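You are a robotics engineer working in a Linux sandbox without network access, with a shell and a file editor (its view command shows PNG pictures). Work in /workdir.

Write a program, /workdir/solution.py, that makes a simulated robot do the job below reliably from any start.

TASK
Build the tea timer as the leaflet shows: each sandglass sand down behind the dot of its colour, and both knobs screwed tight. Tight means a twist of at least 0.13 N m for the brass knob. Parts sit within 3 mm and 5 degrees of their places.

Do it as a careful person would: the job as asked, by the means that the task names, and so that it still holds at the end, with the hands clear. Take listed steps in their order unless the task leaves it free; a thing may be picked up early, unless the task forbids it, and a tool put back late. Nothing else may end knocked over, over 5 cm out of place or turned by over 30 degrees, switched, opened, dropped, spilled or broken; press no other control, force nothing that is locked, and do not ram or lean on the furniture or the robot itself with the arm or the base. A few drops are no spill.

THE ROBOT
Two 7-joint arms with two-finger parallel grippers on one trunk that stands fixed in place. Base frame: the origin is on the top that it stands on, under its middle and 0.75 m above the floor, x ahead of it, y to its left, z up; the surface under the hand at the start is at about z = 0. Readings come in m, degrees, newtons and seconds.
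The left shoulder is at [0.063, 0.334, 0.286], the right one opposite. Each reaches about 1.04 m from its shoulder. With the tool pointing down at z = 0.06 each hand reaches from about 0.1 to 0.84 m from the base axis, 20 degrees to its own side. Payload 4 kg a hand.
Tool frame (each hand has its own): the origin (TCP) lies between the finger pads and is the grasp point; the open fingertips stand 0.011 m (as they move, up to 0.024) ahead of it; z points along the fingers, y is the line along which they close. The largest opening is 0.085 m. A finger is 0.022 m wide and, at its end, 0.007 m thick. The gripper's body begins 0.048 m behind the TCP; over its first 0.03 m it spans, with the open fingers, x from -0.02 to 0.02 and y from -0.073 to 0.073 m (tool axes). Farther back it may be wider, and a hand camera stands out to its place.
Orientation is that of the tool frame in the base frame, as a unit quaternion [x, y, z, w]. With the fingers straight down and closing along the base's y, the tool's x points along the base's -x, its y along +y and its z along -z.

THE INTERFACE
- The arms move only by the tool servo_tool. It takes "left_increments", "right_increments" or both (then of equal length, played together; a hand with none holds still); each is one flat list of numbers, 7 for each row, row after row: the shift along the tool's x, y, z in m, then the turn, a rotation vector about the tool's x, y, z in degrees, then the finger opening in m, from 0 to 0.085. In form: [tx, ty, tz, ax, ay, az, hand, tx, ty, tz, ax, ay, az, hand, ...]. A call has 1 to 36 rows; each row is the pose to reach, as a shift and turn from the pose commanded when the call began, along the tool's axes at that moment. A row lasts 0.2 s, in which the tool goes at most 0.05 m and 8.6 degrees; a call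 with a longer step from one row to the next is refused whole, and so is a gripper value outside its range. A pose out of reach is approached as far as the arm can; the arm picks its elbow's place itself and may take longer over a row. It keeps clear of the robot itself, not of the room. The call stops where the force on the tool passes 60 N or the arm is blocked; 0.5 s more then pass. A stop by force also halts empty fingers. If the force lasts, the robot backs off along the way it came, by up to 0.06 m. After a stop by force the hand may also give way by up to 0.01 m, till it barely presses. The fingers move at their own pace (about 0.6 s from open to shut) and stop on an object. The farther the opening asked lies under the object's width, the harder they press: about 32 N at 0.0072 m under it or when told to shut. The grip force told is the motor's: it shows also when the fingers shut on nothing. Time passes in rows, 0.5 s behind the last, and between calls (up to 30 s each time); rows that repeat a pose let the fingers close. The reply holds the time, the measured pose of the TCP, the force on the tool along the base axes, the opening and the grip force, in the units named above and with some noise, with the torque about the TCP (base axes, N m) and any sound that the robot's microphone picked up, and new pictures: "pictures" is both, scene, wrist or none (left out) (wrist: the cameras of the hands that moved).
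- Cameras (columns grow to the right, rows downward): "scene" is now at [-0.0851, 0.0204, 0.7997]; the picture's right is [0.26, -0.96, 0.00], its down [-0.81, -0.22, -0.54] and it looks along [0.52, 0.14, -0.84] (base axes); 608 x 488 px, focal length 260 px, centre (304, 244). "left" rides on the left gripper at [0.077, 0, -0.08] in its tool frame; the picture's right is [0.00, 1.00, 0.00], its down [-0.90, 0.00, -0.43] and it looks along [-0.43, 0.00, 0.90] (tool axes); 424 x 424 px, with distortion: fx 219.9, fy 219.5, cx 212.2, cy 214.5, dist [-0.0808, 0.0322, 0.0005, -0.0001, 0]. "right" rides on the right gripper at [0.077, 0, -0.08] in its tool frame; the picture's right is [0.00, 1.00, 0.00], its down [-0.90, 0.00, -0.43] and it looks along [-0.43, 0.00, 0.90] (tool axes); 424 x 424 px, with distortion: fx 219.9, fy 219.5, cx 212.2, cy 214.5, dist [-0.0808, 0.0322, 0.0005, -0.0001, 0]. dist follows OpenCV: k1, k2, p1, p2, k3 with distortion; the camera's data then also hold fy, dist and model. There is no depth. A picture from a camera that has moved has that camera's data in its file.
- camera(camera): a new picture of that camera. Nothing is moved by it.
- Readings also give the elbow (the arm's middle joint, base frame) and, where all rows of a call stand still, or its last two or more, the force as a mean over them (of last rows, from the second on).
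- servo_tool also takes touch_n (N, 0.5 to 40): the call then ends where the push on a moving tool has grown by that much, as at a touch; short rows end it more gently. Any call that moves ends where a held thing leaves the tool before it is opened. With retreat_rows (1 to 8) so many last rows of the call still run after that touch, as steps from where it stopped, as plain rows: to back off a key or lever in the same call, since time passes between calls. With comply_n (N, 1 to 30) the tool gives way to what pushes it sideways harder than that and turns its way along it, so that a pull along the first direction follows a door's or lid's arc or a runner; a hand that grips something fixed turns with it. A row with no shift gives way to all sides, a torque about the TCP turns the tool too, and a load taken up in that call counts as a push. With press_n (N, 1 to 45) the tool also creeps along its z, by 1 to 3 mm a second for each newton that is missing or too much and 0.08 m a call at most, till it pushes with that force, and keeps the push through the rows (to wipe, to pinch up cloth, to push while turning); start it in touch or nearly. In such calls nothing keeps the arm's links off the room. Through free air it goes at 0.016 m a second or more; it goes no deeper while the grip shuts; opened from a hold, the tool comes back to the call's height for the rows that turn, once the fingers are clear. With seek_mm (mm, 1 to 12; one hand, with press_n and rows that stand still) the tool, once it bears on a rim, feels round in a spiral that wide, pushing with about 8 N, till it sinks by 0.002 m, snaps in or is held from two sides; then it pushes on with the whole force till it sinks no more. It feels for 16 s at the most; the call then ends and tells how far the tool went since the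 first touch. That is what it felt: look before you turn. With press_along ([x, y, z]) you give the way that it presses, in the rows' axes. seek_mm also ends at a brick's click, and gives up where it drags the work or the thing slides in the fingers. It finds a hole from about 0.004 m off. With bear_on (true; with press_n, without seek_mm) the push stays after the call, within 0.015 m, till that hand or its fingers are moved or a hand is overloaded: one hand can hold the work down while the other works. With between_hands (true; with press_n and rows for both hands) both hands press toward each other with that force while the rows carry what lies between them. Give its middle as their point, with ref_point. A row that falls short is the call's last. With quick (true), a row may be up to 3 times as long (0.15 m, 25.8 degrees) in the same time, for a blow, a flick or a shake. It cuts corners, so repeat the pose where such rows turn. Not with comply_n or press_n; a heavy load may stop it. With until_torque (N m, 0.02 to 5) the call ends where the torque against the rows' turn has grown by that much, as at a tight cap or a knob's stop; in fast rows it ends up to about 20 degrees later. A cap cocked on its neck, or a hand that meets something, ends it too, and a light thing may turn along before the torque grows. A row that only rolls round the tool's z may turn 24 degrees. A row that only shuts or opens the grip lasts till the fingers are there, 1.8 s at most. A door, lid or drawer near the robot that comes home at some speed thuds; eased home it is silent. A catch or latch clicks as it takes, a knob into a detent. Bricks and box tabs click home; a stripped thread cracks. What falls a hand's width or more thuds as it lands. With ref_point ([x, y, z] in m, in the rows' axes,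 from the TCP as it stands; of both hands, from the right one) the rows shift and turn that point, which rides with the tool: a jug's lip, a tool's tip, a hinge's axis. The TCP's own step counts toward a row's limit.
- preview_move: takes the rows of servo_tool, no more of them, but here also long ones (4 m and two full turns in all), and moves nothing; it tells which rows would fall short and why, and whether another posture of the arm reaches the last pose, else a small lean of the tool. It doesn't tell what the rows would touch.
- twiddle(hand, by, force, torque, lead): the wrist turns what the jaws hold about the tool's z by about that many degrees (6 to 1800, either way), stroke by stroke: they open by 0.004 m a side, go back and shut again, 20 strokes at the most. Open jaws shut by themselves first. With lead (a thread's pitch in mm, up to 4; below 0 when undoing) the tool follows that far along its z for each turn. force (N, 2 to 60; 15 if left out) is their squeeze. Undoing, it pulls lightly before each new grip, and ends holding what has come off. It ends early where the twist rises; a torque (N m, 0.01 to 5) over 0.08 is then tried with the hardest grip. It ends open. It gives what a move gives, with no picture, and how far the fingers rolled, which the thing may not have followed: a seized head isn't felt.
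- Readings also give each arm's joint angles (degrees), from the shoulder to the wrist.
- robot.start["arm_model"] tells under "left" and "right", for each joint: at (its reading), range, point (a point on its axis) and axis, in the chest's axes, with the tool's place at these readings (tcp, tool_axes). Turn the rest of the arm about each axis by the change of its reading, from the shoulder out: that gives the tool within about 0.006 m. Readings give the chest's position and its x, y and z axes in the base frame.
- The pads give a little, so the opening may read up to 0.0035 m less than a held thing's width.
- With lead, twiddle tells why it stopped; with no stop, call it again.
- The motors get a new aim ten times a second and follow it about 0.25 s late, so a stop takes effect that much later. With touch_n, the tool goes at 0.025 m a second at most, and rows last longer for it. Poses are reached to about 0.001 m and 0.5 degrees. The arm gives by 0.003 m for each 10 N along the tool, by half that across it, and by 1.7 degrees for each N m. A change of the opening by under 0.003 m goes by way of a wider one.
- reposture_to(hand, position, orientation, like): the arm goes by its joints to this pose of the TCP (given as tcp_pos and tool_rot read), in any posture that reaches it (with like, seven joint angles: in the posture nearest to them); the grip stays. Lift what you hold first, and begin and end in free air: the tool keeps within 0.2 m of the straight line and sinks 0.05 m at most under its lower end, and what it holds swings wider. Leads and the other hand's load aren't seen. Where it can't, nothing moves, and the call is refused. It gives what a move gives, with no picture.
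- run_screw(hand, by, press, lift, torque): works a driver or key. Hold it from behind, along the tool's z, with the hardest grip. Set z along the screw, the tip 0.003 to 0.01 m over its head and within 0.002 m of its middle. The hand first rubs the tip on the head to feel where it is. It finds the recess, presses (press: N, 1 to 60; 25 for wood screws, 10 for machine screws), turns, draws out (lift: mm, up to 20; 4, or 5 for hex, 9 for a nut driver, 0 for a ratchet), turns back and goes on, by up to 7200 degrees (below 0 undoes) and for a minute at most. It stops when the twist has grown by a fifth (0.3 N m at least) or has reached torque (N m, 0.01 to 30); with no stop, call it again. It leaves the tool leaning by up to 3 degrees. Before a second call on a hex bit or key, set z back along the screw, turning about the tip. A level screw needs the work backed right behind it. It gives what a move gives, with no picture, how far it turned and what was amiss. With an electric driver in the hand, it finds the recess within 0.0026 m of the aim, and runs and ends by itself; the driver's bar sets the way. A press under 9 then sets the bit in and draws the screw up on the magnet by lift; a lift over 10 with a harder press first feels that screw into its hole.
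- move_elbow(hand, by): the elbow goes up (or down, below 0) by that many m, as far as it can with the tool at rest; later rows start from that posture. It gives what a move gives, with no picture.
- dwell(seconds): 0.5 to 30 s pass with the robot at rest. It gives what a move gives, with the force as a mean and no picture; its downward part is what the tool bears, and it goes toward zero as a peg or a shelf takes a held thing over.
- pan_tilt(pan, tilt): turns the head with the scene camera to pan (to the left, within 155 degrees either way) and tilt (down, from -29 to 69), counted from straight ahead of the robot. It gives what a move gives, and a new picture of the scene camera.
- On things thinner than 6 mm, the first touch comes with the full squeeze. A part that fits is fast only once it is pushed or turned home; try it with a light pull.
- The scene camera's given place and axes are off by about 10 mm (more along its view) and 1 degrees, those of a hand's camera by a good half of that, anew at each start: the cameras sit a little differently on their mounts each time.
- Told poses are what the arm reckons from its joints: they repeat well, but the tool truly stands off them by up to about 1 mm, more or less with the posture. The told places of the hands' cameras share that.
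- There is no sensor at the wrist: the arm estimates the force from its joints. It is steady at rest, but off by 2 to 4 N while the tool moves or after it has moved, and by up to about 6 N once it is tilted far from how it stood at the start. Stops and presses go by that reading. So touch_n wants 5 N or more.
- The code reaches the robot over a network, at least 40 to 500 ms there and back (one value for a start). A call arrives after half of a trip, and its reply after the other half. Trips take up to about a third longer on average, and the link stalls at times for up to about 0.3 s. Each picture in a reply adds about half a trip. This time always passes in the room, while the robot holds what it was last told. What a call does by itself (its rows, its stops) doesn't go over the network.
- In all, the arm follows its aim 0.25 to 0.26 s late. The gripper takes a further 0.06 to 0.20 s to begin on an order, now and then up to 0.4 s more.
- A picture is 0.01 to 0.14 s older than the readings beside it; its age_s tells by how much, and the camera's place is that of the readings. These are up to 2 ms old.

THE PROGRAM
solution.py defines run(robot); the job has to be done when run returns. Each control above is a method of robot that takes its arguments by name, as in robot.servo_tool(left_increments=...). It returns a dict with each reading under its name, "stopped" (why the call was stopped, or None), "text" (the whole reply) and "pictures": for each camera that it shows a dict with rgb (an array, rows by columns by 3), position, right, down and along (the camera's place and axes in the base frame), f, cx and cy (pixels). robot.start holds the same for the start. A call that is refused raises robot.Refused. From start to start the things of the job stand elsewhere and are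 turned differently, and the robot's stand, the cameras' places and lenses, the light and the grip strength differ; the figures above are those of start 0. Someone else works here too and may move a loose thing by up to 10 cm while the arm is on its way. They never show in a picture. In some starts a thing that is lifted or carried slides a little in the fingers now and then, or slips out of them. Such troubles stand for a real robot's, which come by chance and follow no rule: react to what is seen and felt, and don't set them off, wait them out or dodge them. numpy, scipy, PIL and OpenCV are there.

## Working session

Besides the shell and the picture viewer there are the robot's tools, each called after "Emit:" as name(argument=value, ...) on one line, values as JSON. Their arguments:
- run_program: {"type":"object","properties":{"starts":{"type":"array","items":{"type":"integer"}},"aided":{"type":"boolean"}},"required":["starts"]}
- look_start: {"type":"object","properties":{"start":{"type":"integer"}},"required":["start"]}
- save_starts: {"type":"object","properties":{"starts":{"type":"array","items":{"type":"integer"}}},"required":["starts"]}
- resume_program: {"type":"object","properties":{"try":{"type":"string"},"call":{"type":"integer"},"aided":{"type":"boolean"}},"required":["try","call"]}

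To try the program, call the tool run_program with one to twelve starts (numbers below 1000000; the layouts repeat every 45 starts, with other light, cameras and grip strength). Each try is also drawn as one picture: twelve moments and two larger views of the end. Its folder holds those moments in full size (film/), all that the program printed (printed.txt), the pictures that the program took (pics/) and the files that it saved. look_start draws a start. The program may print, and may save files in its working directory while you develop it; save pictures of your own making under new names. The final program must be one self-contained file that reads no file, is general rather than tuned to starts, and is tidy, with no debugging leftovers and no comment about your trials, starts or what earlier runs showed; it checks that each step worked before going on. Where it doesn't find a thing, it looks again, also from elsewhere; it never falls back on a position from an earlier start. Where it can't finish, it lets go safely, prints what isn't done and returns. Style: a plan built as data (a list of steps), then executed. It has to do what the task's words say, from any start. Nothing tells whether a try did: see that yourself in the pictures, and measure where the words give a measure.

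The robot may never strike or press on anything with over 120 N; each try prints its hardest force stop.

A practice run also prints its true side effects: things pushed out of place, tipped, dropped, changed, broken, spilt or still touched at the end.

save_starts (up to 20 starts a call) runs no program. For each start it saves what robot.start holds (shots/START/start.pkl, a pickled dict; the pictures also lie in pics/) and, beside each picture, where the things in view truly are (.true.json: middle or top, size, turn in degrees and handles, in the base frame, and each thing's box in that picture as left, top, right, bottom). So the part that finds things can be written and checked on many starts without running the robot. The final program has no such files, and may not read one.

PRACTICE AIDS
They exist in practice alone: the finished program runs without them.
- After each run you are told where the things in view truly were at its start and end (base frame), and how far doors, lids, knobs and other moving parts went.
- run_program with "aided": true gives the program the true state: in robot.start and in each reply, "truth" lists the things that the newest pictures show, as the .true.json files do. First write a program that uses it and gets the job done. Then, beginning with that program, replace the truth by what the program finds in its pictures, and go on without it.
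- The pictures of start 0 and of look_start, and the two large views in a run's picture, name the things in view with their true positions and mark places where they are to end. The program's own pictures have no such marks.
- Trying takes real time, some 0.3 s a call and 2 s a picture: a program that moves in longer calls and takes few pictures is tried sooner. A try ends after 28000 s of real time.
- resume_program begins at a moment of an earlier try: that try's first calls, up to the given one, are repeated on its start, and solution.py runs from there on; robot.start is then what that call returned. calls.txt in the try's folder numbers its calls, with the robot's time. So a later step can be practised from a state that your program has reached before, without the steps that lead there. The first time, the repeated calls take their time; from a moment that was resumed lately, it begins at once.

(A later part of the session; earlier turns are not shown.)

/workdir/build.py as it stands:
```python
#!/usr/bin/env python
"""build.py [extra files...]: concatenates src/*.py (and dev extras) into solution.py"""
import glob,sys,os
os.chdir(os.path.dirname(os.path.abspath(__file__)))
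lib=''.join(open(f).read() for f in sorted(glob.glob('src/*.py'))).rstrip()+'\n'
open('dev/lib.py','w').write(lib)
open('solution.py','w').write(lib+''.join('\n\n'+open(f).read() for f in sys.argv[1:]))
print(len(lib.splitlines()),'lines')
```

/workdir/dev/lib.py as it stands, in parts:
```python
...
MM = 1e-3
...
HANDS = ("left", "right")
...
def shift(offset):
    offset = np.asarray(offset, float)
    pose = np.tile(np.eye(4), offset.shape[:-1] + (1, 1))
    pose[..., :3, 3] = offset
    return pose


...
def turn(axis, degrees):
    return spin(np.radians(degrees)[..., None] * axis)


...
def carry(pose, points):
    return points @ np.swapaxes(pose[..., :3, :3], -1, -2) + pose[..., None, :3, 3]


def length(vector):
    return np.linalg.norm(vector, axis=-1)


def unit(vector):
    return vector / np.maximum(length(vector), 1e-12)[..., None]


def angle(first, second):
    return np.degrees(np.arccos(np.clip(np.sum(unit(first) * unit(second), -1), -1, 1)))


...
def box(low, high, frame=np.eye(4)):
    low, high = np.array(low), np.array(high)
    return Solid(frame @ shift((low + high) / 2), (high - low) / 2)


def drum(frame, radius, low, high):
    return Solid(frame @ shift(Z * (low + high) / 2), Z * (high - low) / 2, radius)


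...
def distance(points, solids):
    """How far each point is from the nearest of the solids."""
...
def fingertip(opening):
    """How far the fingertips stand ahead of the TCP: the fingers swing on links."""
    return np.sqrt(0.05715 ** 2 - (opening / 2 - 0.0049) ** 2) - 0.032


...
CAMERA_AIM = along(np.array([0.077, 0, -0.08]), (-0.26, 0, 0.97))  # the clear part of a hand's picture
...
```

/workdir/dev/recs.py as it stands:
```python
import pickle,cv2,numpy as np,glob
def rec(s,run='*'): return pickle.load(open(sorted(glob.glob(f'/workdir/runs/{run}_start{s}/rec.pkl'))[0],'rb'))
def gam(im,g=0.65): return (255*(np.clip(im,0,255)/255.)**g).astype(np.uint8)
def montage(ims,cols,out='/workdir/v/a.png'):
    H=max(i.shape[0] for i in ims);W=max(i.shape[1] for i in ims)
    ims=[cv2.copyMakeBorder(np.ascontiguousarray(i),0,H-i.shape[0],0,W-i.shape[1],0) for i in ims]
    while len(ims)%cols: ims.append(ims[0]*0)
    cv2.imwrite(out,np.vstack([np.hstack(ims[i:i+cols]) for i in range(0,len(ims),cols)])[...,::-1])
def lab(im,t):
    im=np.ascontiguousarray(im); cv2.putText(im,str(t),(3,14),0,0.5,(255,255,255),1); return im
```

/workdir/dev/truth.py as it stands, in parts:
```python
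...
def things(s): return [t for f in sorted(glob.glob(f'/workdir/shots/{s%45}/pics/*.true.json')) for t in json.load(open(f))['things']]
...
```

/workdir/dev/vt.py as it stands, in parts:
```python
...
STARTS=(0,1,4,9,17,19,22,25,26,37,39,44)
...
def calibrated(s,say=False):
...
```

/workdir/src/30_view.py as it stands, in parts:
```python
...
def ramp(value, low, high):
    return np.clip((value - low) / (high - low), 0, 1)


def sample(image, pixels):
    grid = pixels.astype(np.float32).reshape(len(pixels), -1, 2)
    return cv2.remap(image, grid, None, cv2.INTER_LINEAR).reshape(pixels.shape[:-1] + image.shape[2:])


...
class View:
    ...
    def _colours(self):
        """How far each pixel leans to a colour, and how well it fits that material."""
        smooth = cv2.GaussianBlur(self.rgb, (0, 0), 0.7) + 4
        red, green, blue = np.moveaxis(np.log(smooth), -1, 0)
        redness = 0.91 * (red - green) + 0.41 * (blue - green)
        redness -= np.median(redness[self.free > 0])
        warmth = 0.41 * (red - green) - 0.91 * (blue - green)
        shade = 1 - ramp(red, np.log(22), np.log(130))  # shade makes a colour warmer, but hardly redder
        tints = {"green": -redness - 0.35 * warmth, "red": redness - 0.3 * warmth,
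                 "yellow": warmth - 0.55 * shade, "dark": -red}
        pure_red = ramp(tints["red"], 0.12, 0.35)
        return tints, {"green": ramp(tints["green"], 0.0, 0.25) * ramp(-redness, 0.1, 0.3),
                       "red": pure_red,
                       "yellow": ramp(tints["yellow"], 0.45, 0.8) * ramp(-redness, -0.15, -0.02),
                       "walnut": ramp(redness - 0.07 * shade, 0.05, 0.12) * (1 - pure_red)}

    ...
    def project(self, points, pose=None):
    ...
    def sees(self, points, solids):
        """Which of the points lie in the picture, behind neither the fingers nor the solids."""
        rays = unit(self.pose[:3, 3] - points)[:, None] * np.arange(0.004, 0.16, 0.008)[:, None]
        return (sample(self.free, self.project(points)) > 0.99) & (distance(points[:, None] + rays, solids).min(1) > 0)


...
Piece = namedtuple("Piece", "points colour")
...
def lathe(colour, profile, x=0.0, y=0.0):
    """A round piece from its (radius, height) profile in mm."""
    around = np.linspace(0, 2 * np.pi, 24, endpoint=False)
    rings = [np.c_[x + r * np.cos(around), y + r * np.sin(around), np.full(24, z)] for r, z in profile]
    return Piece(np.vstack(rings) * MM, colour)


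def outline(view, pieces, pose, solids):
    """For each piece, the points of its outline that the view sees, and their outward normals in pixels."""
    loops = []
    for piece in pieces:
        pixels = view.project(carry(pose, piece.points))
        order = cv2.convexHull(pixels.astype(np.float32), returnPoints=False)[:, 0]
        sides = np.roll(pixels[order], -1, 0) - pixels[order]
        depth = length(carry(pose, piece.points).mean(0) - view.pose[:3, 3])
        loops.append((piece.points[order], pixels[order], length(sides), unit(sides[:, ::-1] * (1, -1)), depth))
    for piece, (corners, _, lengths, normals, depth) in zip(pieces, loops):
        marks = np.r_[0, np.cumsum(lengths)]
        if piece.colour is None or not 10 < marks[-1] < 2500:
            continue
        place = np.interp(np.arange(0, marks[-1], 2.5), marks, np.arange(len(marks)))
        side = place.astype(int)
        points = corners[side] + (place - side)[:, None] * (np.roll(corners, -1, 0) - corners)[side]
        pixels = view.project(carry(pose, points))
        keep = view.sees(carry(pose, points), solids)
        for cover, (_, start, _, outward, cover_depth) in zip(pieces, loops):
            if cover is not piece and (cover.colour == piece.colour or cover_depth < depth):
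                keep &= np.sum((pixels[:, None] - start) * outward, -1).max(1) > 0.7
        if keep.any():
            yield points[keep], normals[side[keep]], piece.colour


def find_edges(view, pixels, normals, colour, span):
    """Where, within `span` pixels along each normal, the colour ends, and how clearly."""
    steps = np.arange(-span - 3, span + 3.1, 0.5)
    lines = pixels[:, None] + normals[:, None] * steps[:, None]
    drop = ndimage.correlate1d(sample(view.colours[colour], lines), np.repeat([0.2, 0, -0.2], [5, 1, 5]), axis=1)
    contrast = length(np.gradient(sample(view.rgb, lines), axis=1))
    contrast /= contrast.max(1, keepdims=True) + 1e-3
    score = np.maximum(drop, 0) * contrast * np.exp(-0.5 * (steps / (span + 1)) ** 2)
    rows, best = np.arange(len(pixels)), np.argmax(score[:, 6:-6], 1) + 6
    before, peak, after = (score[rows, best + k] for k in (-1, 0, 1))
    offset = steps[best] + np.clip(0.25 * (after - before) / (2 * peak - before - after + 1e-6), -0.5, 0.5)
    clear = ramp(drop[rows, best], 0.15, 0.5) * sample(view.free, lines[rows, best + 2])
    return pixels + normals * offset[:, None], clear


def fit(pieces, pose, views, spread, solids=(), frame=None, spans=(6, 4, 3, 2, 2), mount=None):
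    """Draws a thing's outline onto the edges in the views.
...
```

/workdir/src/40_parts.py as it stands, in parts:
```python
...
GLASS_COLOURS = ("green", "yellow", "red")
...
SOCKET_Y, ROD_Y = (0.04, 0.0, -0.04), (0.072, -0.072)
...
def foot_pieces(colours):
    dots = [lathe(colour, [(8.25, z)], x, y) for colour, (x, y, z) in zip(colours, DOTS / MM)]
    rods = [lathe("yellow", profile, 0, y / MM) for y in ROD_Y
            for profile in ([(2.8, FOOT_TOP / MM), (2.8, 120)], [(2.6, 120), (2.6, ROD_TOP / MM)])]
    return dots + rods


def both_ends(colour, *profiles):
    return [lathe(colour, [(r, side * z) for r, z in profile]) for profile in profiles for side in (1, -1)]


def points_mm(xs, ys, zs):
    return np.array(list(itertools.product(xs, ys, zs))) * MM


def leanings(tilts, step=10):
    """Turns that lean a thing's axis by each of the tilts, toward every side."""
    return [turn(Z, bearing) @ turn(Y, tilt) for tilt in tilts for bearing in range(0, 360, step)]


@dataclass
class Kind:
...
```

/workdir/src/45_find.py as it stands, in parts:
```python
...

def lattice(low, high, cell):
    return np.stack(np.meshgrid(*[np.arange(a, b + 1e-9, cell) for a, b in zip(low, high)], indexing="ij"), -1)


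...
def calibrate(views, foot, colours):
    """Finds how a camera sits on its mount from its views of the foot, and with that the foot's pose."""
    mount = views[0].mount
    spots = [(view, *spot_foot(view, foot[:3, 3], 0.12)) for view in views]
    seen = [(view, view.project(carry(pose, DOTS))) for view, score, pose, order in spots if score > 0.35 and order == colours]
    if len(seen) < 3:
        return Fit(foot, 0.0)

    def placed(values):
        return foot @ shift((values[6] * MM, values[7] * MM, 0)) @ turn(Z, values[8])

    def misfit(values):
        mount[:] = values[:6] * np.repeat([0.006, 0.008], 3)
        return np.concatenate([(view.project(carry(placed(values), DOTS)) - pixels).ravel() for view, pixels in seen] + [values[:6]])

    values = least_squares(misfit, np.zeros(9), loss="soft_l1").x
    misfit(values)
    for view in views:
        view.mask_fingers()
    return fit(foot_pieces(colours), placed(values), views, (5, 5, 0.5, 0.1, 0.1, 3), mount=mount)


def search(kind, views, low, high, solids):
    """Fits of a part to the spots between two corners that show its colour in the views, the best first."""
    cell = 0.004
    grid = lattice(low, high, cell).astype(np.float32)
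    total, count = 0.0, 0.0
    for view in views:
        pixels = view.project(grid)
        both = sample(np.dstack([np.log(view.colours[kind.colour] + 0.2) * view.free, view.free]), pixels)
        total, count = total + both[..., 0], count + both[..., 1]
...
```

```bash
cd /workdir && python - <<'E'
p='src/30_view.py'; s=open(p).read()
s=s.replace('''                 "yellow": warmth - 0.55 * shade, "dark": -red}''','''                 "yellow": warmth - 0.55 * shade, "light": red}''')
old=s[s.index("def outline("):s.index("def find_edges")]
new='''def silhouette(view, piece, pose):
    """The corners of a piece's outline, their pixels, and the sides that lead on from them."""
    pixels = view.project(carry(pose, piece.points))
    order = cv2.convexHull(pixels.astype(np.float32), returnPoints=False)[:, 0]
    return piece.points[order], pixels[order], np.roll(pixels[order], -1, 0) - pixels[order]


def outward(sides):
    return unit(sides[:, ::-1] * (1, -1))


def beyond(pixels, shape):
    """How far outside a silhouette the pixels lie."""
    return np.sum((pixels[:, None] - shape[1]) * outward(shape[2]), -1).max(1)


def outline(view, pieces, pose, solids):
    """For each piece, the points of its outline that the view sees, and their outward normals in pixels."""
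    shapes = [silhouette(view, piece, pose) for piece in pieces]
    depths = [length(carry(pose, piece.points).mean(0) - view.pose[:3, 3]) for piece in pieces]
    for piece, (corners, _, sides), depth in zip(pieces, shapes, depths):
        marks = np.r_[0, np.cumsum(length(sides))]
        if piece.colour is None or not 10 < marks[-1] < 2500:
            continue
        place = np.interp(np.arange(0, marks[-1], 2.5), marks, np.arange(len(marks)))
        side = place.astype(int)
        points = corners[side] + (place - side)[:, None] * (np.roll(corners, -1, 0) - corners)[side]
        pixels = view.project(carry(pose, points))
        keep = view.sees(carry(pose, points), solids)
        for cover, shape, cover_depth in zip(pieces, shapes, depths):
            if cover is not piece and (cover.colour == piece.colour or cover_depth < depth):
                keep &= beyond(pixels, shape) > 0.7
        if keep.any():
            yield points[keep], outward(sides)[side[keep]], piece.colour


'''
s=s.replace(old,new); open(p,'w').write(s)

p='src/40_parts.py'; s=open(p).read()
s=s[:s.index("@dataclass")]+'''def sand_sign(kind, pose, view, solids):
    """Whether the lower bulb shows more of the glass's colour than the upper one."""
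    caps = [silhouette(view, piece, pose) for piece in kind.pieces[:2]]
    tints = []
    for end in (-1, 1):
        points = carry(pose, points_mm((0, 4, -4), (0, 4, -4), end * np.array([14, 18, 22, 26])))
        pixels = view.project(points)
        clear = view.sees(points, solids) & (beyond(pixels, caps[0]) > 2) & (beyond(pixels, caps[1]) > 2)
        if clear.sum() < 4:
            return 0.0
        tints.append(np.median(sample(view.tints[kind.colour], pixels[clear])))
    return np.clip((tints[0] - tints[1]) / 0.25, -1, 1)


def hole_sign(kind, pose, view, solids):
    """Whether the knob's collar, where it faces the camera, shows its dark hole."""
    points = carry(pose, np.vstack([points_mm((-1, 1), (-1, 1), [-9.4]), lathe(None, [(5.5, -9.4)]).points]))
    if angle(-pose[:3, 2], view.pose[:3, 3] - points[0]) > 60 or not view.sees(points, solids).all():
        return 0.0
    light = sample(view.tints["light"], view.project(points))
    return 2 * ramp(np.median(light[4:]) - light[:4].min(), 0.15, 0.5) - 1


def no_sign(kind, pose, view, solids):
    return 0.0


# A way to hold a part: how little it is liked, and the tool's pose in the part's frame.
Grasp = namedtuple("Grasp", "cost pose")


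def grasps(width, *table):
    """Each row: cost, lean off the axis, where the tool's line meets the axis, how far the tips go past it (mm)."""
    return [Grasp(cost, shift(Z * height * MM) @ turn(Y, 180 + lean) @ shift(Z * (past * MM - fingertip(width))))
            for cost, tilt, height, past in table for lean in {tilt, -tilt}]


@dataclass(eq=False)
class Kind:
    """The build of a sort of part. Its own frame has the origin in its middle and z up as it is to sit."""
    name: str
    colour: str
    pieces: list
    solid: Solid
    inside: np.ndarray    # points that show its colour; a search hangs the first on a coloured spot
    beside: np.ndarray    # points around it that do not
    rests: list           # the ways it may be turned when it is found
    sign: callable        # how much a view speaks for a pose being the right way up, from -1 to 1
    width: float
    grasps: list
    spins: range = range(0, 360, 15)    # turns about its axis that leave it the same


def sandglass(colour):
    tube = lathe(None, [(11, -30.5), (11, 30.5)])
    return Kind(colour + " sandglass", colour,
                both_ends(colour, [(11.9, 30.4), (11.9, 42.3)], [(6, 42.3), (5.5, 48)]) + [tube],
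                drum(np.eye(4), 0.012, -0.048, 0.048),
                inside=points_mm((0, 6, -6), (0, 6, -6), (37, -37)),
                beside=np.vstack([points_mm((-16, 16), (-16, 16), (-37, 0, 37)), points_mm([0], [0], (-60, 0, 60))]),
                rests=[np.eye(4)] + leanings((68, 79, 90, 101, 112)), sign=sand_sign, width=0.024,
                grasps=grasps(0.024, (0, 0, 36, 12), (0.7, 20, 35, 9), (1.5, 35, 28, 0), (1.3, 45, 30, 1.7),
                              (1.3, 55, 33, 3.3), (1.5, 65, 35, 4.8), (1.8, 77, 36, 6.7), (2, 90, 36, 9)))


GLASSES = {colour: sandglass(colour) for colour in GLASS_COLOURS}
PILLAR = Kind("pillar", "walnut",
              both_ends("walnut", [(7.5, 30.5), (9.6, 34.3), (9.6, 42.4)])
              + [lathe("walnut", [(6.5, -30), (8.8, -17), (9.3, 0), (8.8, 17), (6.5, 30)])],
              drum(np.eye(4), 0.01, -0.0425, 0.0425),
              inside=points_mm([0], [0], (0, 12, -12, 24, -24, 36, -36)),
              beside=np.vstack([points_mm((-14, 14), (-14, 14), (-30, 0, 30)), points_mm((-4, 4), (-4, 4), (-54, 54))]),
              rests=[np.eye(4)] + leanings((70, 80, 90)), sign=no_sign, width=0.0195,
              grasps=grasps(0.0195, (0, 0, 36, 20), (0.7, 20, 32, 14), (1.5, 45, 30, -0.5), (1.5, 60, 34, 2),
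                            (1.8, 75, 34, 4.5), (2, 90, 32, 7)))
PLATE = Kind("top plate", "walnut", [Piece(points_mm((-87, 87), (-20, 20), (-5.5, 5.5)), "walnut")],
             box((-0.087, -0.02, -0.0055), (0.087, 0.02, 0.0055)),
             inside=points_mm((0, 20, -20, 56, -56, 80, -80), (0, 13, -13), [0]),
             beside=np.vstack([points_mm((-70, 0, 70), (-29, 29), [0]), points_mm((-96, 96), (-12, 0, 12), [0])]),
             rests=[turn(Z, bearing) @ turn(Y, tilt) for bearing in range(0, 180, 5) for tilt in (-8, 0, 8)],
             sign=no_sign, width=0.04, spins=range(0, 360, 180),
             grasps=grasps(0.04, (0, 0, 0, 8), (1, 15, 0, 6), (2, 30, 0, 4), (1.5, 0, 0, 3.5)))
KNOB = Kind("brass knob", "yellow",
            [lathe("yellow", [(12.7, -2.8), (13.3, -2), (13.3, 8.7), (12.6, 9.6)]), lathe("yellow", [(7, -9.4), (7, -2.5)])],
            drum(np.eye(4), 0.0135, -0.0095, 0.0095),
            inside=points_mm((0, 7, -7), (0, 7, -7), (3.4, 0, 7)),
            beside=np.vstack([points_mm((-17, 17), (-17, 17), [3]), points_mm((-6, 6), (-6, 6), (-19, 19))]),
            rests=[np.eye(4), turn(X, 180)] + leanings([90], 30), sign=hole_sign, width=0.0267,
            grasps=grasps(0.0267, (0, 0, 3.4, 7), (1, 20, 3.4, 6), (1.5, 35, 3.4, 4), (1.5, 45, 3.4, 3), (1.5, 55, 3.4, 3),
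                          (2, 90, 3.4, 9), (2, 135, 3.4, 3), (2, 180, 3.4, 4)))
KINDS = [PLATE, *GLASSES.values(), PILLAR, KNOB]


def lowest(kind, poses):
    return carry(poses, np.vstack([piece.points for piece in kind.pieces]))[..., 2].min(-1)


def placed(kind, pose):
    return kind.solid._replace(pose=pose)


'''
open(p,'w').write(s)

p='src/45_find.py'; s=open(p).read()
s=s.replace("def placed(values)","def moved(values)").replace("carry(placed(values)","carry(moved(values)").replace("foot_pieces(colours), placed(values)","foot_pieces(colours), moved(values)")
s=s[:s.index("def search(")]+'''def best_fit(kind, poses, views, solids):
    """The best of the fits that start from these poses, with the right end down."""
    ranked = []
    for pose in poses:
        upright = abs(pose[2, 2]) > 0.999
        lean = 0.3 if upright else 15
        found = fit(kind.pieces, pose, views, (8, 8, 8, lean, lean, 15), solids)
        sign = np.mean([kind.sign(kind, found.pose, view, solids) for view in views])
        if kind.sign is sand_sign and sign < 0 and not upright:
            found, sign = found._replace(pose=found.pose @ turn(X, 180)), -sign
        ranked.append((found.support + 0.06 * (found.pose[2, 2] > 0.999) + 0.15 * sign, found))
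    return max(ranked, key=lambda entry: entry[0])[1]


def search(kind, views, low, high, solids):
    """All parts of a kind that the views show between two corners, outside the solids."""
    cell = 0.004
    grid = lattice(low, high, cell).astype(np.float32)
    total, count = 0.0, 0.0
    for view in views:
        pixels = view.project(grid)
        both = sample(np.dstack([np.log(view.colours[kind.colour] + 0.2) * view.free, view.free]), pixels)
        total, count = total + both[..., 0], count + both[..., 1]
    volume = (np.exp(total / np.maximum(count, 1e-6)) - 0.2) * (count > 1.9)
    smooth = ndimage.gaussian_filter(volume, 1.2)
    seeds = grid[(smooth > 0.15) & (smooth > 0.9 * ndimage.maximum_filter(smooth, 5))]
    seeds = seeds[distance(seeds, solids) > 0.006]
    seeds = seeds[::len(seeds) * len(kind.rests) // 100000 + 1]
    rests = np.array(kind.rests) @ shift(-kind.inside[0])
    poses = (shift(seeds)[:, None] @ rests)[np.abs(seeds[:, 2:] + lowest(kind, rests) - 0.012) < 0.022]

    def shown(points):
        return ndimage.map_coordinates(volume, np.moveaxis((carry(poses, points) - low) / cell, -1, 0), order=1).mean(-1)

    score = shown(kind.inside) - shown(kind.beside)
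    anchors, fits = carry(poses, kind.inside[:1])[:, 0], []
    for _ in range(8):
        if score.max(initial=0) < 0.15:
            break
        spot = length(anchors - anchors[np.argmax(score)]) < 0.012
        near, starts = np.where(spot & (score > 0.6 * score.max()), score, 0), []
        while near.max() > 0 and len(starts) < 12:
            starts.append(poses[np.argmax(near)])
            near[angle(poses[:, :3, 2], starts[-1][:3, 2]) < 35] = 0
        found = best_fit(kind, starts, views, solids)
        score[spot] = 0
        if found.support > FOUND:
            fits.append(found)
            solids = solids + [placed(kind, found.pose)]
            score[distance(anchors, solids[-1:]) < 0.008] = 0
    return fits


'''
s=s.replace("def lattice(","FOUND = 0.45  # the share of a thing's outline that the pictures have to bear out\n\n\ndef lattice(")
open(p,'w').write(s)
E
python build.py; cd dev; cat > t5.py <<'E'
from vt import *
import sys
def footsolids(T): return [box((-.04,-.09,0),(.04,.09,.024),T)]+[drum(T@shift((0,y,0)),.003,0,.131) for y in ROD_Y]
def tname(k): return {'pillar':'turned pillar','top plate':'walnut top plate'}.get(k.name,k.name)
def check(s,vs,low,high,foot,must):
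    solids=footsolids(foot); T={(t['name'],tuple(t['centre'])):t for t in truth.things(s)+[t for v in vs for t in v.rec['truth']]}.values(); o=[]; hit=[]
    for k in KINDS:
        for f in search(k,vs,low,high,solids):
            solids=solids+[placed(k,f.pose)]
            t=min([t for t in T if t['name']==tname(k)],key=lambda t:length(f.pose[:3,3]-t['centre']),default=None)
            e=(f.pose[:3,3]-t['centre'])*1000; tl=angle(f.pose[:3,2],Z); hit.append(t['centre'])
            stat.setdefault(k.name[-6:],[]).append((f.support,length(e)))
            if length(e)>4 or abs(tl-t['tilt'])>7: o.append(f"{k.name[:6]} {f.support:.2f} err {e.round(0)} tilt {tl:.0f}/{t['tilt']}")
    for t in T:
        if t['name'] in map(tname,KINDS) and must(np.array(t['centre'])) and not any(length(np.array(h)-t['centre'])<0.003 for h in hit): o.append('MISS '+t['name']); hit.append(t['centre'])
    return o
stat={}
mode=sys.argv[1]
for s in (map(int,sys.argv[2:]) if sys.argv[2:] else STARTS):
    L,V,feet,col=calibrated(s); t0=time.time()
    if mode=='close':
      for name in sorted({k[1][:-1] for k in V if '_' in k[1]}):
        vs=[v for k,v in V.items() if k[1][:-1]==name]
        aim=vs[-1].tool@CAMERA_AIM; c=aim[:3,3]+0.2*aim[:3,2]
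        o=check(s,vs,np.r_[c[:2]-0.12,0],np.r_[c[:2]+0.12,0.13],feet['left'],lambda p:length(p-c)<0.02)
        if o: print(s,name,' | '.join(o))
    else:
      for h,sg in zip(HANDS,(1,-1)):
        vs=[v for k,v in V.items() if k[1][:-1]=='survey' and k[0]==h]; c=np.array([0.28,feet[h][1,3]+sg*0.22,0])
        o=check(s,vs,np.r_[c[:2]-0.2,0],np.r_[c[:2]+0.2,0.13],feet[h],lambda p:np.abs(p-c)[:2].max()<0.19)
        if o: print(s,h,' | '.join(o))
print(time.time()-t0)
for k,v in stat.items(): v=np.array(v); print(k,len(v),'support',np.percentile(v[:,0],[0,10,50]),'err',np.percentile(v[:,1],[50,90,100]))
E
(python t5.py close > /tmp/c.txt 2>&1 &  python t5.py survey > /tmp/s.txt 2>&1; wait); cat /tmp/c.txt; echo; cat /tmp/s.txt
```

```text
845 lines
0 brass6_ top pl 0.55 err [-1.  7. -1.] tilt 0/0 | pillar 0.47 err [-115.  -23.  -42.] tilt 71/0 | pillar 0.46 err [-116.  -14.  -44.] tilt 70/0
0 brass7_ top pl 0.49 err [-0. 27. -1.] tilt 0/0 | yellow 0.48 err [ -58. -494.  -12.] tilt 115/88 | yellow 0.55 err [ -59. -575.  -14.] tilt 114/88 | pillar 0.66 err [-132.   -2.  -45.] tilt 84/0 | pillar 0.52 err [-131.   -2.  -35.] tilt 83/0 | MISS brass knob
0 red0_ brass  0.66 err [ 22. 514.   6.] tilt 102/0
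0 turned3_ top pl 0.49 err [ 1. -6.  7.] tilt 18/0 | top pl 0.46 err [  1. -23.   7.] tilt 18/0 | top pl 0.63 err [ -3. -10.  -4.] tilt 0/0 | yellow 0.47 err [ -30. -520.    4.] tilt 85/88 | yellow 0.54 err [ -64. -555.   -7.] tilt 97/88
0 turned4_ top pl 0.58 err [ -1. -13.  -1.] tilt 0/0 | yellow 0.52 err [ -49. -461.  -19.] tilt 54/88 | yellow 0.47 err [ -60. -584.    2.] tilt 95/88
0 walnut5_ top pl 0.50 err [-1. -1.  4.] tilt 4/0 | top pl 0.46 err [0. 4. 4.] tilt 18/0 | yellow 0.54 err [ -48. -599.  -13.] tilt 110/88 | pillar 0.55 err [-126.  -17.  -44.] tilt 73/0
1 brass6_ top pl 0.57 err [5. 7. 3.] tilt 4/0 | top pl 0.48 err [ 8. -1.  5.] tilt 8/0 | yellow 0.50 err [ -64. -554.  -34.] tilt 97/0 | pillar 0.49 err [-105.  -39.  -13.] tilt 89/0
1 brass7_ yellow 0.49 err [ -67. -552.  -48.] tilt 106/0 | MISS brass knob
1 turned3_ top pl 0.56 err [-1. -2.  3.] tilt 17/0 | yellow 0.65 err [ -71. -548.  -47.] tilt 105/0 | pillar 0.51 err [-118.  -38.  -51.] tilt 90/0
1 turned4_ top pl 0.50 err [ 2. 12.  2.] tilt 6/0 | top pl 0.48 err [ -7. -12. -13.] tilt 0/0 | yellow 0.54 err [ -72. -539.  -52.] tilt 111/0
1 walnut5_ top pl 0.54 err [ -0. -26.  -2.] tilt 1/0 | top pl 0.71 err [ 0. -6. -2.] tilt 1/0 | top pl 0.66 err [ -0. -16.  -2.] tilt 0/0 | top pl 0.65 err [ 1.  6. -1.] tilt 15/0 | top pl 0.60 err [ 1. 18. -2.] tilt 0/0 | yellow 0.54 err [ -56. -560.  -53.] tilt 115/0 | pillar 0.66 err [-131.    4.  -43.] tilt 83/0 | pillar 0.71 err [-131.   -2.  -48.] tilt 103/0
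4 brass6_ top pl 0.52 err [-2. -0.  4.] tilt 17/0 | top pl 0.45 err [ 2. 44. -2.] tilt 0/0 | yellow 0.61 err [-128. -500.  -48.] tilt 109/0 | pillar 0.48 err [-142.   30.  -42.] tilt 83/0
4 brass7_ top pl 0.47 err [-0. -0.  4.] tilt 4/0 | yellow 0.63 err [-125. -498.  -52.] tilt 118/0 | pillar 0.54 err [-129.    6.  -40.] tilt 90/0 | MISS brass knob
4 turned3_ top pl 0.46 err [13.  2. 13.] tilt 8/0 | top pl 0.46 err [ 4. 72. -3.] tilt 0/0 | yellow 0.45 err [-129. -497.  -46.] tilt 104/0 | yellow 0.56 err [ -88. -356.  -48.] tilt 83/0 | pillar 0.47 err [-103.   35.   -7.] tilt 89/0
4 turned4_ top pl 0.49 err [ -3. -24.  -1.] tilt 1/0 | yellow 0.59 err [-128. -496.  -49.] tilt 108/0 | pillar 0.49 err [-124.    6.  -38.] tilt 76/0
4 walnut5_ top pl 0.52 err [-2. -4. -2.] tilt 0/0 | yellow 0.55 err [ -80. -358.  -48.] tilt 81/0
9 brass6_ top pl 0.68 err [ 1.  7. -2.] tilt 0/0 | top pl 0.67 err [ 1.  7. -2.] tilt 0/0 | top pl 0.73 err [ -9. -20.  -3.] tilt 0/0 | yellow 0.46 err [ -67. -459.  -39.] tilt 85/0 | yellow 0.48 err [ -58. -518.  -43.] tilt 100/0 | pillar 0.54 err [-112.   29.  -42.] tilt 81/0 | MISS brass knob
9 brass7_ top pl 0.60 err [ -7. -16.  -2.] tilt 0/0 | top pl 0.60 err [ -7. -16.  -2.] tilt 0/0 | yellow 0.67 err [-108. -487.  -47.] tilt 69/0 | pillar 0.51 err [-129.   23.  -28.] tilt 89/0 | pillar 0.49 err [-117.   13.  -43.] tilt 98/0 | MISS brass knob
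9 turned3_ top pl 0.51 err [ 4. 10.  0.] tilt 3/0 | top pl 0.56 err [ 4. 18.  1.] tilt 17/0 | top pl 0.56 err [ 3. 10.  0.] tilt 3/0 | top pl 0.74 err [-2.  1.  1.] tilt 17/0 | yellow 0.49 err [ -68. -459.  -39.] tilt 82/0 | brass  0.77 err [-1. -0.  3.] tilt 180/0 | MISS turned pillar
9 turned4_ top pl 0.52 err [-13. -27.  -4.] tilt 0/0 | top pl 0.60 err [-6. -9. -3.] tilt 0/0 | top pl 0.52 err [-14. -34.  -2.] tilt 2/0 | top pl 0.75 err [-2.  2. -4.] tilt 0/0 | top pl 0.63 err [ 7. 26. -3.] tilt 1/0 | yellow 0.62 err [-110. -485.  -50.] tilt 110/0 | yellow 0.52 err [ -90. -407.  -49.] tilt 108/0 | pillar 0.53 err [-121.   81.  -43.] tilt 94/0
9 walnut5_ top pl 0.53 err [13. 38. -2.] tilt 0/0 | top pl 0.47 err [-18. -47.  -2.] tilt 0/0 | yellow 0.46 err [ -24. -430.  -26.] tilt 105/0 | pillar 0.48 err [-109.   50.  -48.] tilt 91/0 | pillar 0.47 err [-121.   19.  -46.] tilt 90/0
17 brass6_ top pl 0.70 err [-2.  7.  4.] tilt 16/0 | top pl 0.58 err [-18.   9. -17.] tilt 0/0 | top pl 0.64 err [ 2. 11.  6.] tilt 11/0 | top pl 0.52 err [ 1. 75. 27.] tilt 28/0 | yellow 0.76 err [ -39. -487.  -23.] tilt 75/0 | yellow 0.52 err [ -22. -467.  -34.] tilt 123/0 | yellow 0.49 err [ -14. -481.  -52.] tilt 104/0 | yellow 0.74 err [ -16. -465.  -42.] tilt 108/0 | pillar 0.58 err [-107.  -18.  -12.] tilt 66/0 | brass  0.65 err [-4. 24. 10.] tilt 0/0 | brass  0.48 err [29. 60. 21.] tilt 91/0 | brass  0.75 err [32. 50. -5.] tilt 88/0 | brass  0.47 err [26. 73.  3.] tilt 92/0 | brass  0.53 err [45. 17. -8.] tilt 0/0
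17 brass7_ top pl 0.50 err [  9. -40.  -3.] tilt 0/0 | top pl 0.55 err [-11.  47.  -3.] tilt 0/0 | yellow 0.48 err [ -56. -573.  -45.] tilt 100/0 | yellow 0.54 err [ -49. -425.  -50.] tilt 72/0 | pillar 0.62 err [-130.  -27.  -33.] tilt 85/0 | MISS brass knob
17 turned3_ top pl 0.49 err [-10.  25.  -6.] tilt 3/0 | top pl 0.57 err [-6. 23.  2.] tilt 15/0 | top pl 0.59 err [ 6.  2. 12.] tilt 15/0 | top pl 0.50 err [ -5. -11. -11.] tilt 0/0 | yellow 0.52 err [ -76. -475.  -52.] tilt 115/0
17 turned4_ MISS turned pillar
17 walnut5_ top pl 0.46 err [-13.  22. -17.] tilt 0/0 | top pl 0.50 err [-11.  46.  -3.] tilt 0/0 | yellow 0.53 err [ -79. -454.  -49.] tilt 106/0
19 brass6_ brass  0.65 err [ 4. -1.  4.] tilt 99/0
19 brass7_ top pl 0.63 err [-1.  3. -2.] tilt 0/0 | top pl 0.45 err [  2. -58.  -1.] tilt 0/0 | yellow 0.56 err [ -57. -541.  -51.] tilt 113/0 | pillar 0.50 err [-129.   -6.  -38.] tilt 77/0 | pillar 0.57 err [-122.  -37.  -42.] tilt 82/0 | MISS brass knob
19 turned3_ top pl 0.63 err [-1. -0.  1.] tilt 16/0 | top pl 0.62 err [-0. 38. -1.] tilt 2/0 | yellow 0.61 err [ -60. -530.  -46.] tilt 105/0 | pillar 0.56 err [-118.   -8.  -45.] tilt 91/0
19 turned4_ top pl 0.62 err [-1. -1.  3.] tilt 16/0 | yellow 0.47 err [ -55. -549.  -49.] tilt 111/0 | pillar 0.58 err [-114.   -0.  -38.] tilt 82/0
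19 walnut5_ top pl 0.46 err [  1. -55.  -2.] tilt 0/0 | yellow 0.52 err [ -53. -547.  -53.] tilt 59/0 | pillar 0.47 err [-117.   -2.  -43.] tilt 72/0
22 brass6_ top pl 0.55 err [-1. 30. -1.] tilt 2/0 | top pl 0.47 err [-1. 60. -2.] tilt 0/0 | top pl 0.58 err [-1. 31. -2.] tilt 0/0 | top pl 0.69 err [-1. 12. -2.] tilt 0/0 | yellow 0.55 err [ -89. -411.  -55.] tilt 59/0 | pillar 0.46 err [-111.  -26.  -38.] tilt 76/0 | MISS brass knob
22 brass7_ top pl 0.54 err [-1. -9. -2.] tilt 0/0 | top pl 0.47 err [ -1. -23.  -2.] tilt 0/0 | pillar 0.55 err [-123.   30.  -39.] tilt 90/0
22 red0_ green  0.55 err [2. 3. 3.] tilt 86/90
22 turned3_ top pl 0.54 err [-1.  5. -2.] tilt 0/0 | yellow 0.57 err [ -87. -414.  -51.] tilt 63/0 | pillar 0.48 err [-118.    6.  -44.] tilt 94/0
22 turned4_ top pl 0.69 err [-2.  4. -2.] tilt 1/0 | yellow 0.46 err [ -56. -357.  -32.] tilt 82/0
22 walnut5_ top pl 0.57 err [-1.  2.  2.] tilt 19/0 | top pl 0.46 err [  2.   5. -12.] tilt 0/0 | yellow 0.53 err [ -61. -354.  -38.] tilt 97/0
25 brass6_ yellow 0.48 err [  28. -544.    8.] tilt 104/90 | pillar 0.68 err [-132.    1.  -32.] tilt 96/0
25 brass7_ top pl 0.50 err [ 1. 10.  5.] tilt 18/0 | top pl 0.60 err [ 1. 15. -2.] tilt 0/0 | yellow 0.50 err [  -7. -527.   -6.] tilt 103/90 | MISS brass knob
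25 turned3_ top pl 0.62 err [0. 1. 4.] tilt 4/0 | top pl 0.54 err [ 0. 20. -2.] tilt 0/0 | yellow 0.52 err [   6. -335.  -12.] tilt 101/90 | yellow 0.47 err [   2. -534.  -17.] tilt 119/90 | pillar 0.46 err [-118.   16.  -46.] tilt 89/0
25 turned4_ top pl 0.58 err [ 1. 24. -2.] tilt 1/0 | top pl 0.51 err [ 4. 36.  2.] tilt 4/0 | yellow 0.48 err [  -9. -514.  -17.] tilt 117/90 | pillar 0.51 err [-115.    8.  -38.] tilt 83/0 | brass  0.55 err [1. 0. 6.] tilt 94/0
25 walnut5_ top pl 0.54 err [-2.  2.  1.] tilt 16/0 | yellow 0.57 err [   1. -337.  -11.] tilt 84/90 | yellow 0.51 err [ -10. -509.  -10.] tilt 109/90
26 brass6_ top pl 0.51 err [-5. 40. -1.] tilt 0/0 | top pl 0.47 err [-6. 51. -1.] tilt 0/0 | top pl 0.61 err [-4. 20. -1.] tilt 0/0 | yellow 0.45 err [ -51. -402.  -47.] tilt 71/0 | pillar 0.50 err [-114.  -49.  -47.] tilt 85/0 | pillar 0.47 err [-133.  -11.  -47.] tilt 90/0 | pillar 0.50 err [-135.   21.  -46.] tilt 91/0 | MISS brass knob
26 brass7_ top pl 0.47 err [  3. -51.  -0.] tilt 0/0 | top pl 0.47 err [  3. -51.  -0.] tilt 0/0 | top pl 0.52 err [  2. -40.  -0.] tilt 0/0 | top pl 0.58 err [  1. -36.  -1.] tilt 1/0 | top pl 0.58 err [ -1. -12.   3.] tilt 16/0 | yellow 0.51 err [ -33. -607.  -46.] tilt 93/0 | pillar 0.48 err [-118.   -9.  -49.] tilt 75/0 | MISS brass knob
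26 turned3_ top pl 0.55 err [-7. 30. -6.] tilt 0/0 | top pl 0.54 err [ 0. -5.  6.] tilt 13/0 | yellow 0.55 err [ -59. -425.  -54.] tilt 58/0 | pillar 0.48 err [-121.   18.  -45.] tilt 86/0 | pillar 0.46 err [-121.   -4.  -46.] tilt 92/0
26 turned4_ top pl 0.67 err [-2.  4. -1.] tilt 0/0 | top pl 0.70 err [-3.  5. -2.] tilt 1/0 | top pl 0.50 err [  1. -40.  -2.] tilt 1/0 | top pl 0.56 err [-1. 25.  1.] tilt 1/0 | top pl 0.48 err [  2. -56.  -2.] tilt 1/0 | yellow 0.57 err [ -63. -424.  -48.] tilt 72/0 | pillar 0.65 err [-121.   -5.  -39.] tilt 85/0
26 walnut5_ yellow 0.45 err [ -23. -392.  -29.] tilt 77/0 | yellow 0.46 err [   8. -641.  -34.] tilt 107/0 | pillar 0.57 err [-118.   -7.  -44.] tilt 90/0 | pillar 0.55 err [-118.  -27.  -43.] tilt 82/0
26 yellow2_ green  0.65 err [-5. -2. -5.] tilt 78/69
37 brass6_ yellow 0.56 err [ -63. -465.   -5.] tilt 83/90
37 brass7_ top pl 0.60 err [ 20. -21.  18.] tilt 13/0 | top pl 0.74 err [-2.  2. -4.] tilt 0/0 | top pl 0.81 err [-14.  -2. -14.] tilt 9/0 | yellow 0.66 err [ -65. -445.  -11.] tilt 111/90 | pillar 0.71 err [-146.   -6.  -44.] tilt 103/0 | brass  0.75 err [-2.  3. -0.] tilt 180/0
37 red0_ yellow 0.51 err [ 16. -45.  -4.] tilt 79/90
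37 turned3_ top pl 0.74 err [  1. -10.  -2.] tilt 0/0 | top pl 0.63 err [-0.  9.  3.] tilt 16/0 | yellow 0.51 err [ -55. -468.   -4.] tilt 96/90
37 walnut5_ yellow 0.54 err [ -63. -436.  -21.] tilt 56/90 | pillar 0.62 err [-130.   -3.  -35.] tilt 81/0 | pillar 0.52 err [-130.   -3.  -39.] tilt 81/0
37 yellow2_ red sa 0.51 err [-5.  3.  0.] tilt 89/90
39 brass6_ top pl 0.51 err [-13.  -7. -15.] tilt 6/0 | top pl 0.53 err [-1. -5. -2.] tilt 0/0 | yellow 0.58 err [ -27. -531.  -48.] tilt 104/0 | yellow 0.65 err [  -3. -492.  -52.] tilt 66/0 | yellow 0.59 err [   0. -493.  -46.] tilt 67/0 | MISS brass knob
39 brass7_ top pl 0.52 err [ -5. -19.   4.] tilt 17/0 | top pl 0.60 err [ -8. -29.  -2.] tilt 0/0 | yellow 0.62 err [ -28. -451.  -53.] tilt 119/0 | pillar 0.60 err [-130.   21.  -40.] tilt 72/0 | pillar 0.65 err [-125.   36.  -40.] tilt 74/0 | pillar 0.48 err [-104.   57.  -42.] tilt 69/0
39 green1_ brass  0.50 err [ -5. 462.   7.] tilt 79/0
39 turned3_ top pl 0.81 err [-0.  1.  3.] tilt 18/0 | top pl 0.73 err [2. 7. 3.] tilt 18/0 | top pl 0.79 err [1. 2. 2.] tilt 16/0 | top pl 0.73 err [ -4.  23. -19.] tilt 0/0 | yellow 0.54 err [ -31. -465.  -53.] tilt 63/0 | yellow 0.58 err [ -17. -487.  -51.] tilt 114/0
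39 turned4_ top pl 0.56 err [ -8. -26.   3.] tilt 18/0 | top pl 0.67 err [-0.  3. -4.] tilt 0/0 | top pl 0.74 err [ 0. 14. -7.] tilt 0/0 | yellow 0.53 err [   5. -478.  -43.] tilt 81/0
39 walnut5_ top pl 0.48 err [  3.  -7. -11.] tilt 0/0 | yellow 0.49 err [ -21. -483.  -50.] tilt 69/0 | yellow 0.56 err [ -24. -528.  -54.] tilt 63/0
39 yellow2_ green  0.66 err [ 2. -0.  1.] tilt 80/97
44 brass6_ top pl 0.55 err [ 9. -2. 11.] tilt 12/0 | top pl 0.50 err [-19.  16. -25.] tilt 0/0 | top pl 0.47 err [ 9. -5. 16.] tilt 22/0 | yellow 0.66 err [  -8. -411.  -18.] tilt 69/82 | yellow 0.59 err [  19. -514.  -15.] tilt 75/82 | yellow 0.55 err [ -10. -400.   -2.] tilt 74/82 | pillar 0.52 err [ 1. -1. -7.] tilt 0/0 | pillar 0.52 err [-109.  -23.  -41.] tilt 80/0 | MISS brass knob
44 brass7_ top pl 0.62 err [  2. -15.  -2.] tilt 0/0 | top pl 0.52 err [  5. -35.  -3.] tilt 0/0 | top pl 0.64 err [-7. 49. -2.] tilt 0/0 | top pl 0.65 err [-6. 43. -2.] tilt 0/0 | top pl 0.46 err [  9. -64.  -3.] tilt 0/0 | top pl 0.60 err [-8. 58. -2.] tilt 0/0 | yellow 0.61 err [  13. -482.  -14.] tilt 103/82 | yellow 0.58 err [  -5. -366.  -19.] tilt 67/82 | pillar 0.59 err [-129.  -23.  -30.] tilt 89/0 | pillar 0.65 err [-119.  -45.  -44.] tilt 91/0 | MISS brass knob
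44 turned3_ top pl 0.53 err [-3. 23. -2.] tilt 0/0 | top pl 0.73 err [-1.  8.  2.] tilt 16/0 | top pl 0.76 err [-1. -4. -5.] tilt 0/0 | yellow 0.67 err [  -2. -416.  -20.] tilt 115/82 | yellow 0.65 err [  18. -511.  -22.] tilt 114/82
44 turned4_ top pl 0.50 err [  7. -52.  -2.] tilt 3/0 | top pl 0.48 err [  7. -52.  -2.] tilt 0/0 | yellow 0.50 err [  -7. -364.  -12.] tilt 80/82
44 walnut5_ top pl 0.58 err [-0.  0.  3.] tilt 17/0 | top pl 0.52 err [-1. 11. -1.] tilt 0/0 | yellow 0.53 err [  -8. -412.  -13.] tilt 80/82 | pillar 0.49 err [-120.  -20.  -43.] tilt 70/0
37.547630310058594
 plate 256 support [0.451 0.49  0.67 ] err [ 3.027 36.664 79.491]
pillar 132 support [0.458 0.48  0.579] err [  1.471 135.581 153.01 ]
s knob 40 support [0.461 0.523 0.745] err [  2.268  60.919 514.398]
dglass 172 support [0.451 0.489 0.665] err [  2.072 534.141 641.859]

0 right top pl 0.76 err [-1. -1.  2.] tilt 17/0 | top pl 0.49 err [ -1. -35.  -2.] tilt 0/0 | top pl 0.48 err [ -2. -54.   2.] tilt 15/0 | yellow 0.67 err [ -63. -487.   -8.] tilt 104/88 | pillar 0.54 err [-129.  -13.  -42.] tilt 81/0 | MISS brass knob
1 left red sa 0.68 err [-3.  3. -3.] tilt 98/96
1 right top pl 0.58 err [-2.  0. -1.] tilt 16/0 | yellow 0.61 err [ -62. -504.  -45.] tilt 103/0 | MISS brass knob
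4 right top pl 0.79 err [-0.  0.  0.] tilt 18/0 | top pl 0.64 err [-2. -1.  2.] tilt 19/0 | top pl 0.72 err [-1. -0. -2.] tilt 31/0 | top pl 0.65 err [-2. -1.  2.] tilt 23/0 | top pl 0.55 err [-1.  2.  7.] tilt 0/0 | top pl 0.55 err [-1.  2.  6.] tilt 0/0 | top pl 0.75 err [-1.  0.  0.] tilt 26/0 | yellow 0.56 err [-120. -414.  -48.] tilt 99/0 | yellow 0.69 err [-121. -519.  -45.] tilt 105/0 | MISS brass knob | MISS brass knob
9 right top pl 0.74 err [-2.  0. -2.] tilt 16/0 | top pl 0.73 err [-1. -1. -3.] tilt 24/0 | top pl 0.62 err [ -7. -16.  -3.] tilt 27/0 | top pl 0.71 err [-1. -1. -2.] tilt 21/0 | top pl 0.67 err [-2.  1. -2.] tilt 15/0 | yellow 0.55 err [ -66. -460.  -41.] tilt 80/0 | MISS brass knob
17 right top pl 0.84 err [ 0. -1. -0.] tilt 14/0 | top pl 0.80 err [ 1. -1. -1.] tilt 18/0 | top pl 0.77 err [ 1. -1. -0.] tilt 16/0 | top pl 0.50 err [  5. -23.   3.] tilt 0/0 | top pl 0.49 err [-8. 39. 10.] tilt 11/0 | top pl 0.69 err [  6. -24.  -7.] tilt 35/0 | yellow 0.51 err [ -62. -583.  -51.] tilt 105/0 | yellow 0.48 err [ -81. -464.  -50.] tilt 107/0 | MISS brass knob | MISS brass knob
19 right top pl 0.81 err [-0. -0.  1.] tilt 16/0 | top pl 0.79 err [-1. -0.  2.] tilt 14/0 | yellow 0.67 err [ -59. -547.  -44.] tilt 102/0 | pillar 0.48 err [-123.   -4.  -36.] tilt 77/0 | MISS brass knob
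22 left MISS red sandglass | MISS green sandglass | MISS yellow sandglass
22 right top pl 0.54 err [ -1. -32.   1.] tilt 17/0 | top pl 0.49 err [-1. 47. -3.] tilt 0/0 | top pl 0.77 err [-1.  0.  0.] tilt 18/0 | top pl 0.59 err [-1. 28. -4.] tilt 0/0 | yellow 0.56 err [ -94. -368.  -49.] tilt 73/0 | MISS brass knob
25 right top pl 0.78 err [-1.  1.  1.] tilt 17/0 | top pl 0.76 err [-1.  0.  1.] tilt 21/0 | top pl 0.75 err [-1.  1.  2.] tilt 17/0 | top pl 0.78 err [-1.  1.  2.] tilt 17/0 | top pl 0.52 err [ -1. -28.  -2.] tilt 0/0 | yellow 0.60 err [  11. -337.  -10.] tilt 102/90 | yellow 0.62 err [  -2. -533.  -12.] tilt 113/90 | pillar 0.50 err [-123.   -5.  -41.] tilt 78/0 | pillar 0.58 err [-129.   -0.  -26.] tilt 90/0 | MISS brass knob | MISS brass knob
26 right top pl 0.82 err [-2.  1.  1.] tilt 16/0 | top pl 0.78 err [-2.  3.  2.] tilt 16/0 | top pl 0.52 err [ 1. -7.  6.] tilt 18/0 | top pl 0.80 err [-2.  0.  1.] tilt 16/0 | yellow 0.60 err [ -34. -599.  -48.] tilt 95/0 | yellow 0.57 err [ -21. -394.  -51.] tilt 117/0 | MISS brass knob | MISS brass knob
37 right top pl 0.72 err [-1.  0. -2.] tilt 15/0 | top pl 0.65 err [ -7.   8. -16.] tilt 0/0 | top pl 0.73 err [-1.  0. -1.] tilt 16/0 | top pl 0.72 err [-1.  1. -1.] tilt 15/0 | top pl 0.74 err [-1. -2. -0.] tilt 16/0 | top pl 0.71 err [-0.  5.  1.] tilt 16/0 | top pl 0.69 err [ 1. -5.  3.] tilt 17/0 | yellow 0.46 err [ -20. -297.  -11.] tilt 97/90 | yellow 0.71 err [ -64. -426.   -9.] tilt 77/90 | MISS brass knob | MISS brass knob
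39 left green  0.52 err [-2.  1.  6.] tilt 107/97
39 right top pl 0.82 err [-0.  0. -1.] tilt 17/0 | top pl 0.80 err [0. 1. 1.] tilt 19/0 | top pl 0.79 err [1. 1. 2.] tilt 19/0 | top pl 0.69 err [ 4. 11.  3.] tilt 19/0 | yellow 0.60 err [ -28. -444.  -46.] tilt 73/0 | yellow 0.70 err [ -20. -490.  -48.] tilt 112/0 | MISS brass knob | MISS brass knob
44 left yellow 0.48 err [ -4.   7. -13.] tilt 111/82
44 right top pl 0.78 err [1. 0. 0.] tilt 25/0 | top pl 0.77 err [0. 0. 1.] tilt 21/0 | yellow 0.65 err [ -15. -382.  -16.] tilt 68/82 | yellow 0.47 err [  11. -502.  -15.] tilt 103/82 | MISS brass knob | MISS brass knob
8.339430332183838
dglass 54 support [0.46  0.531 0.716] err [  2.016 507.49  601.857]
 plate 83 support [0.475 0.549 0.719] err [ 2.957 23.121 54.262]
pillar 27 support [0.482 0.504 0.596] err [  1.668 128.744 136.112]
s knob 5 support [0.592 0.619 0.761] err [2.096 3.451 3.517]
```

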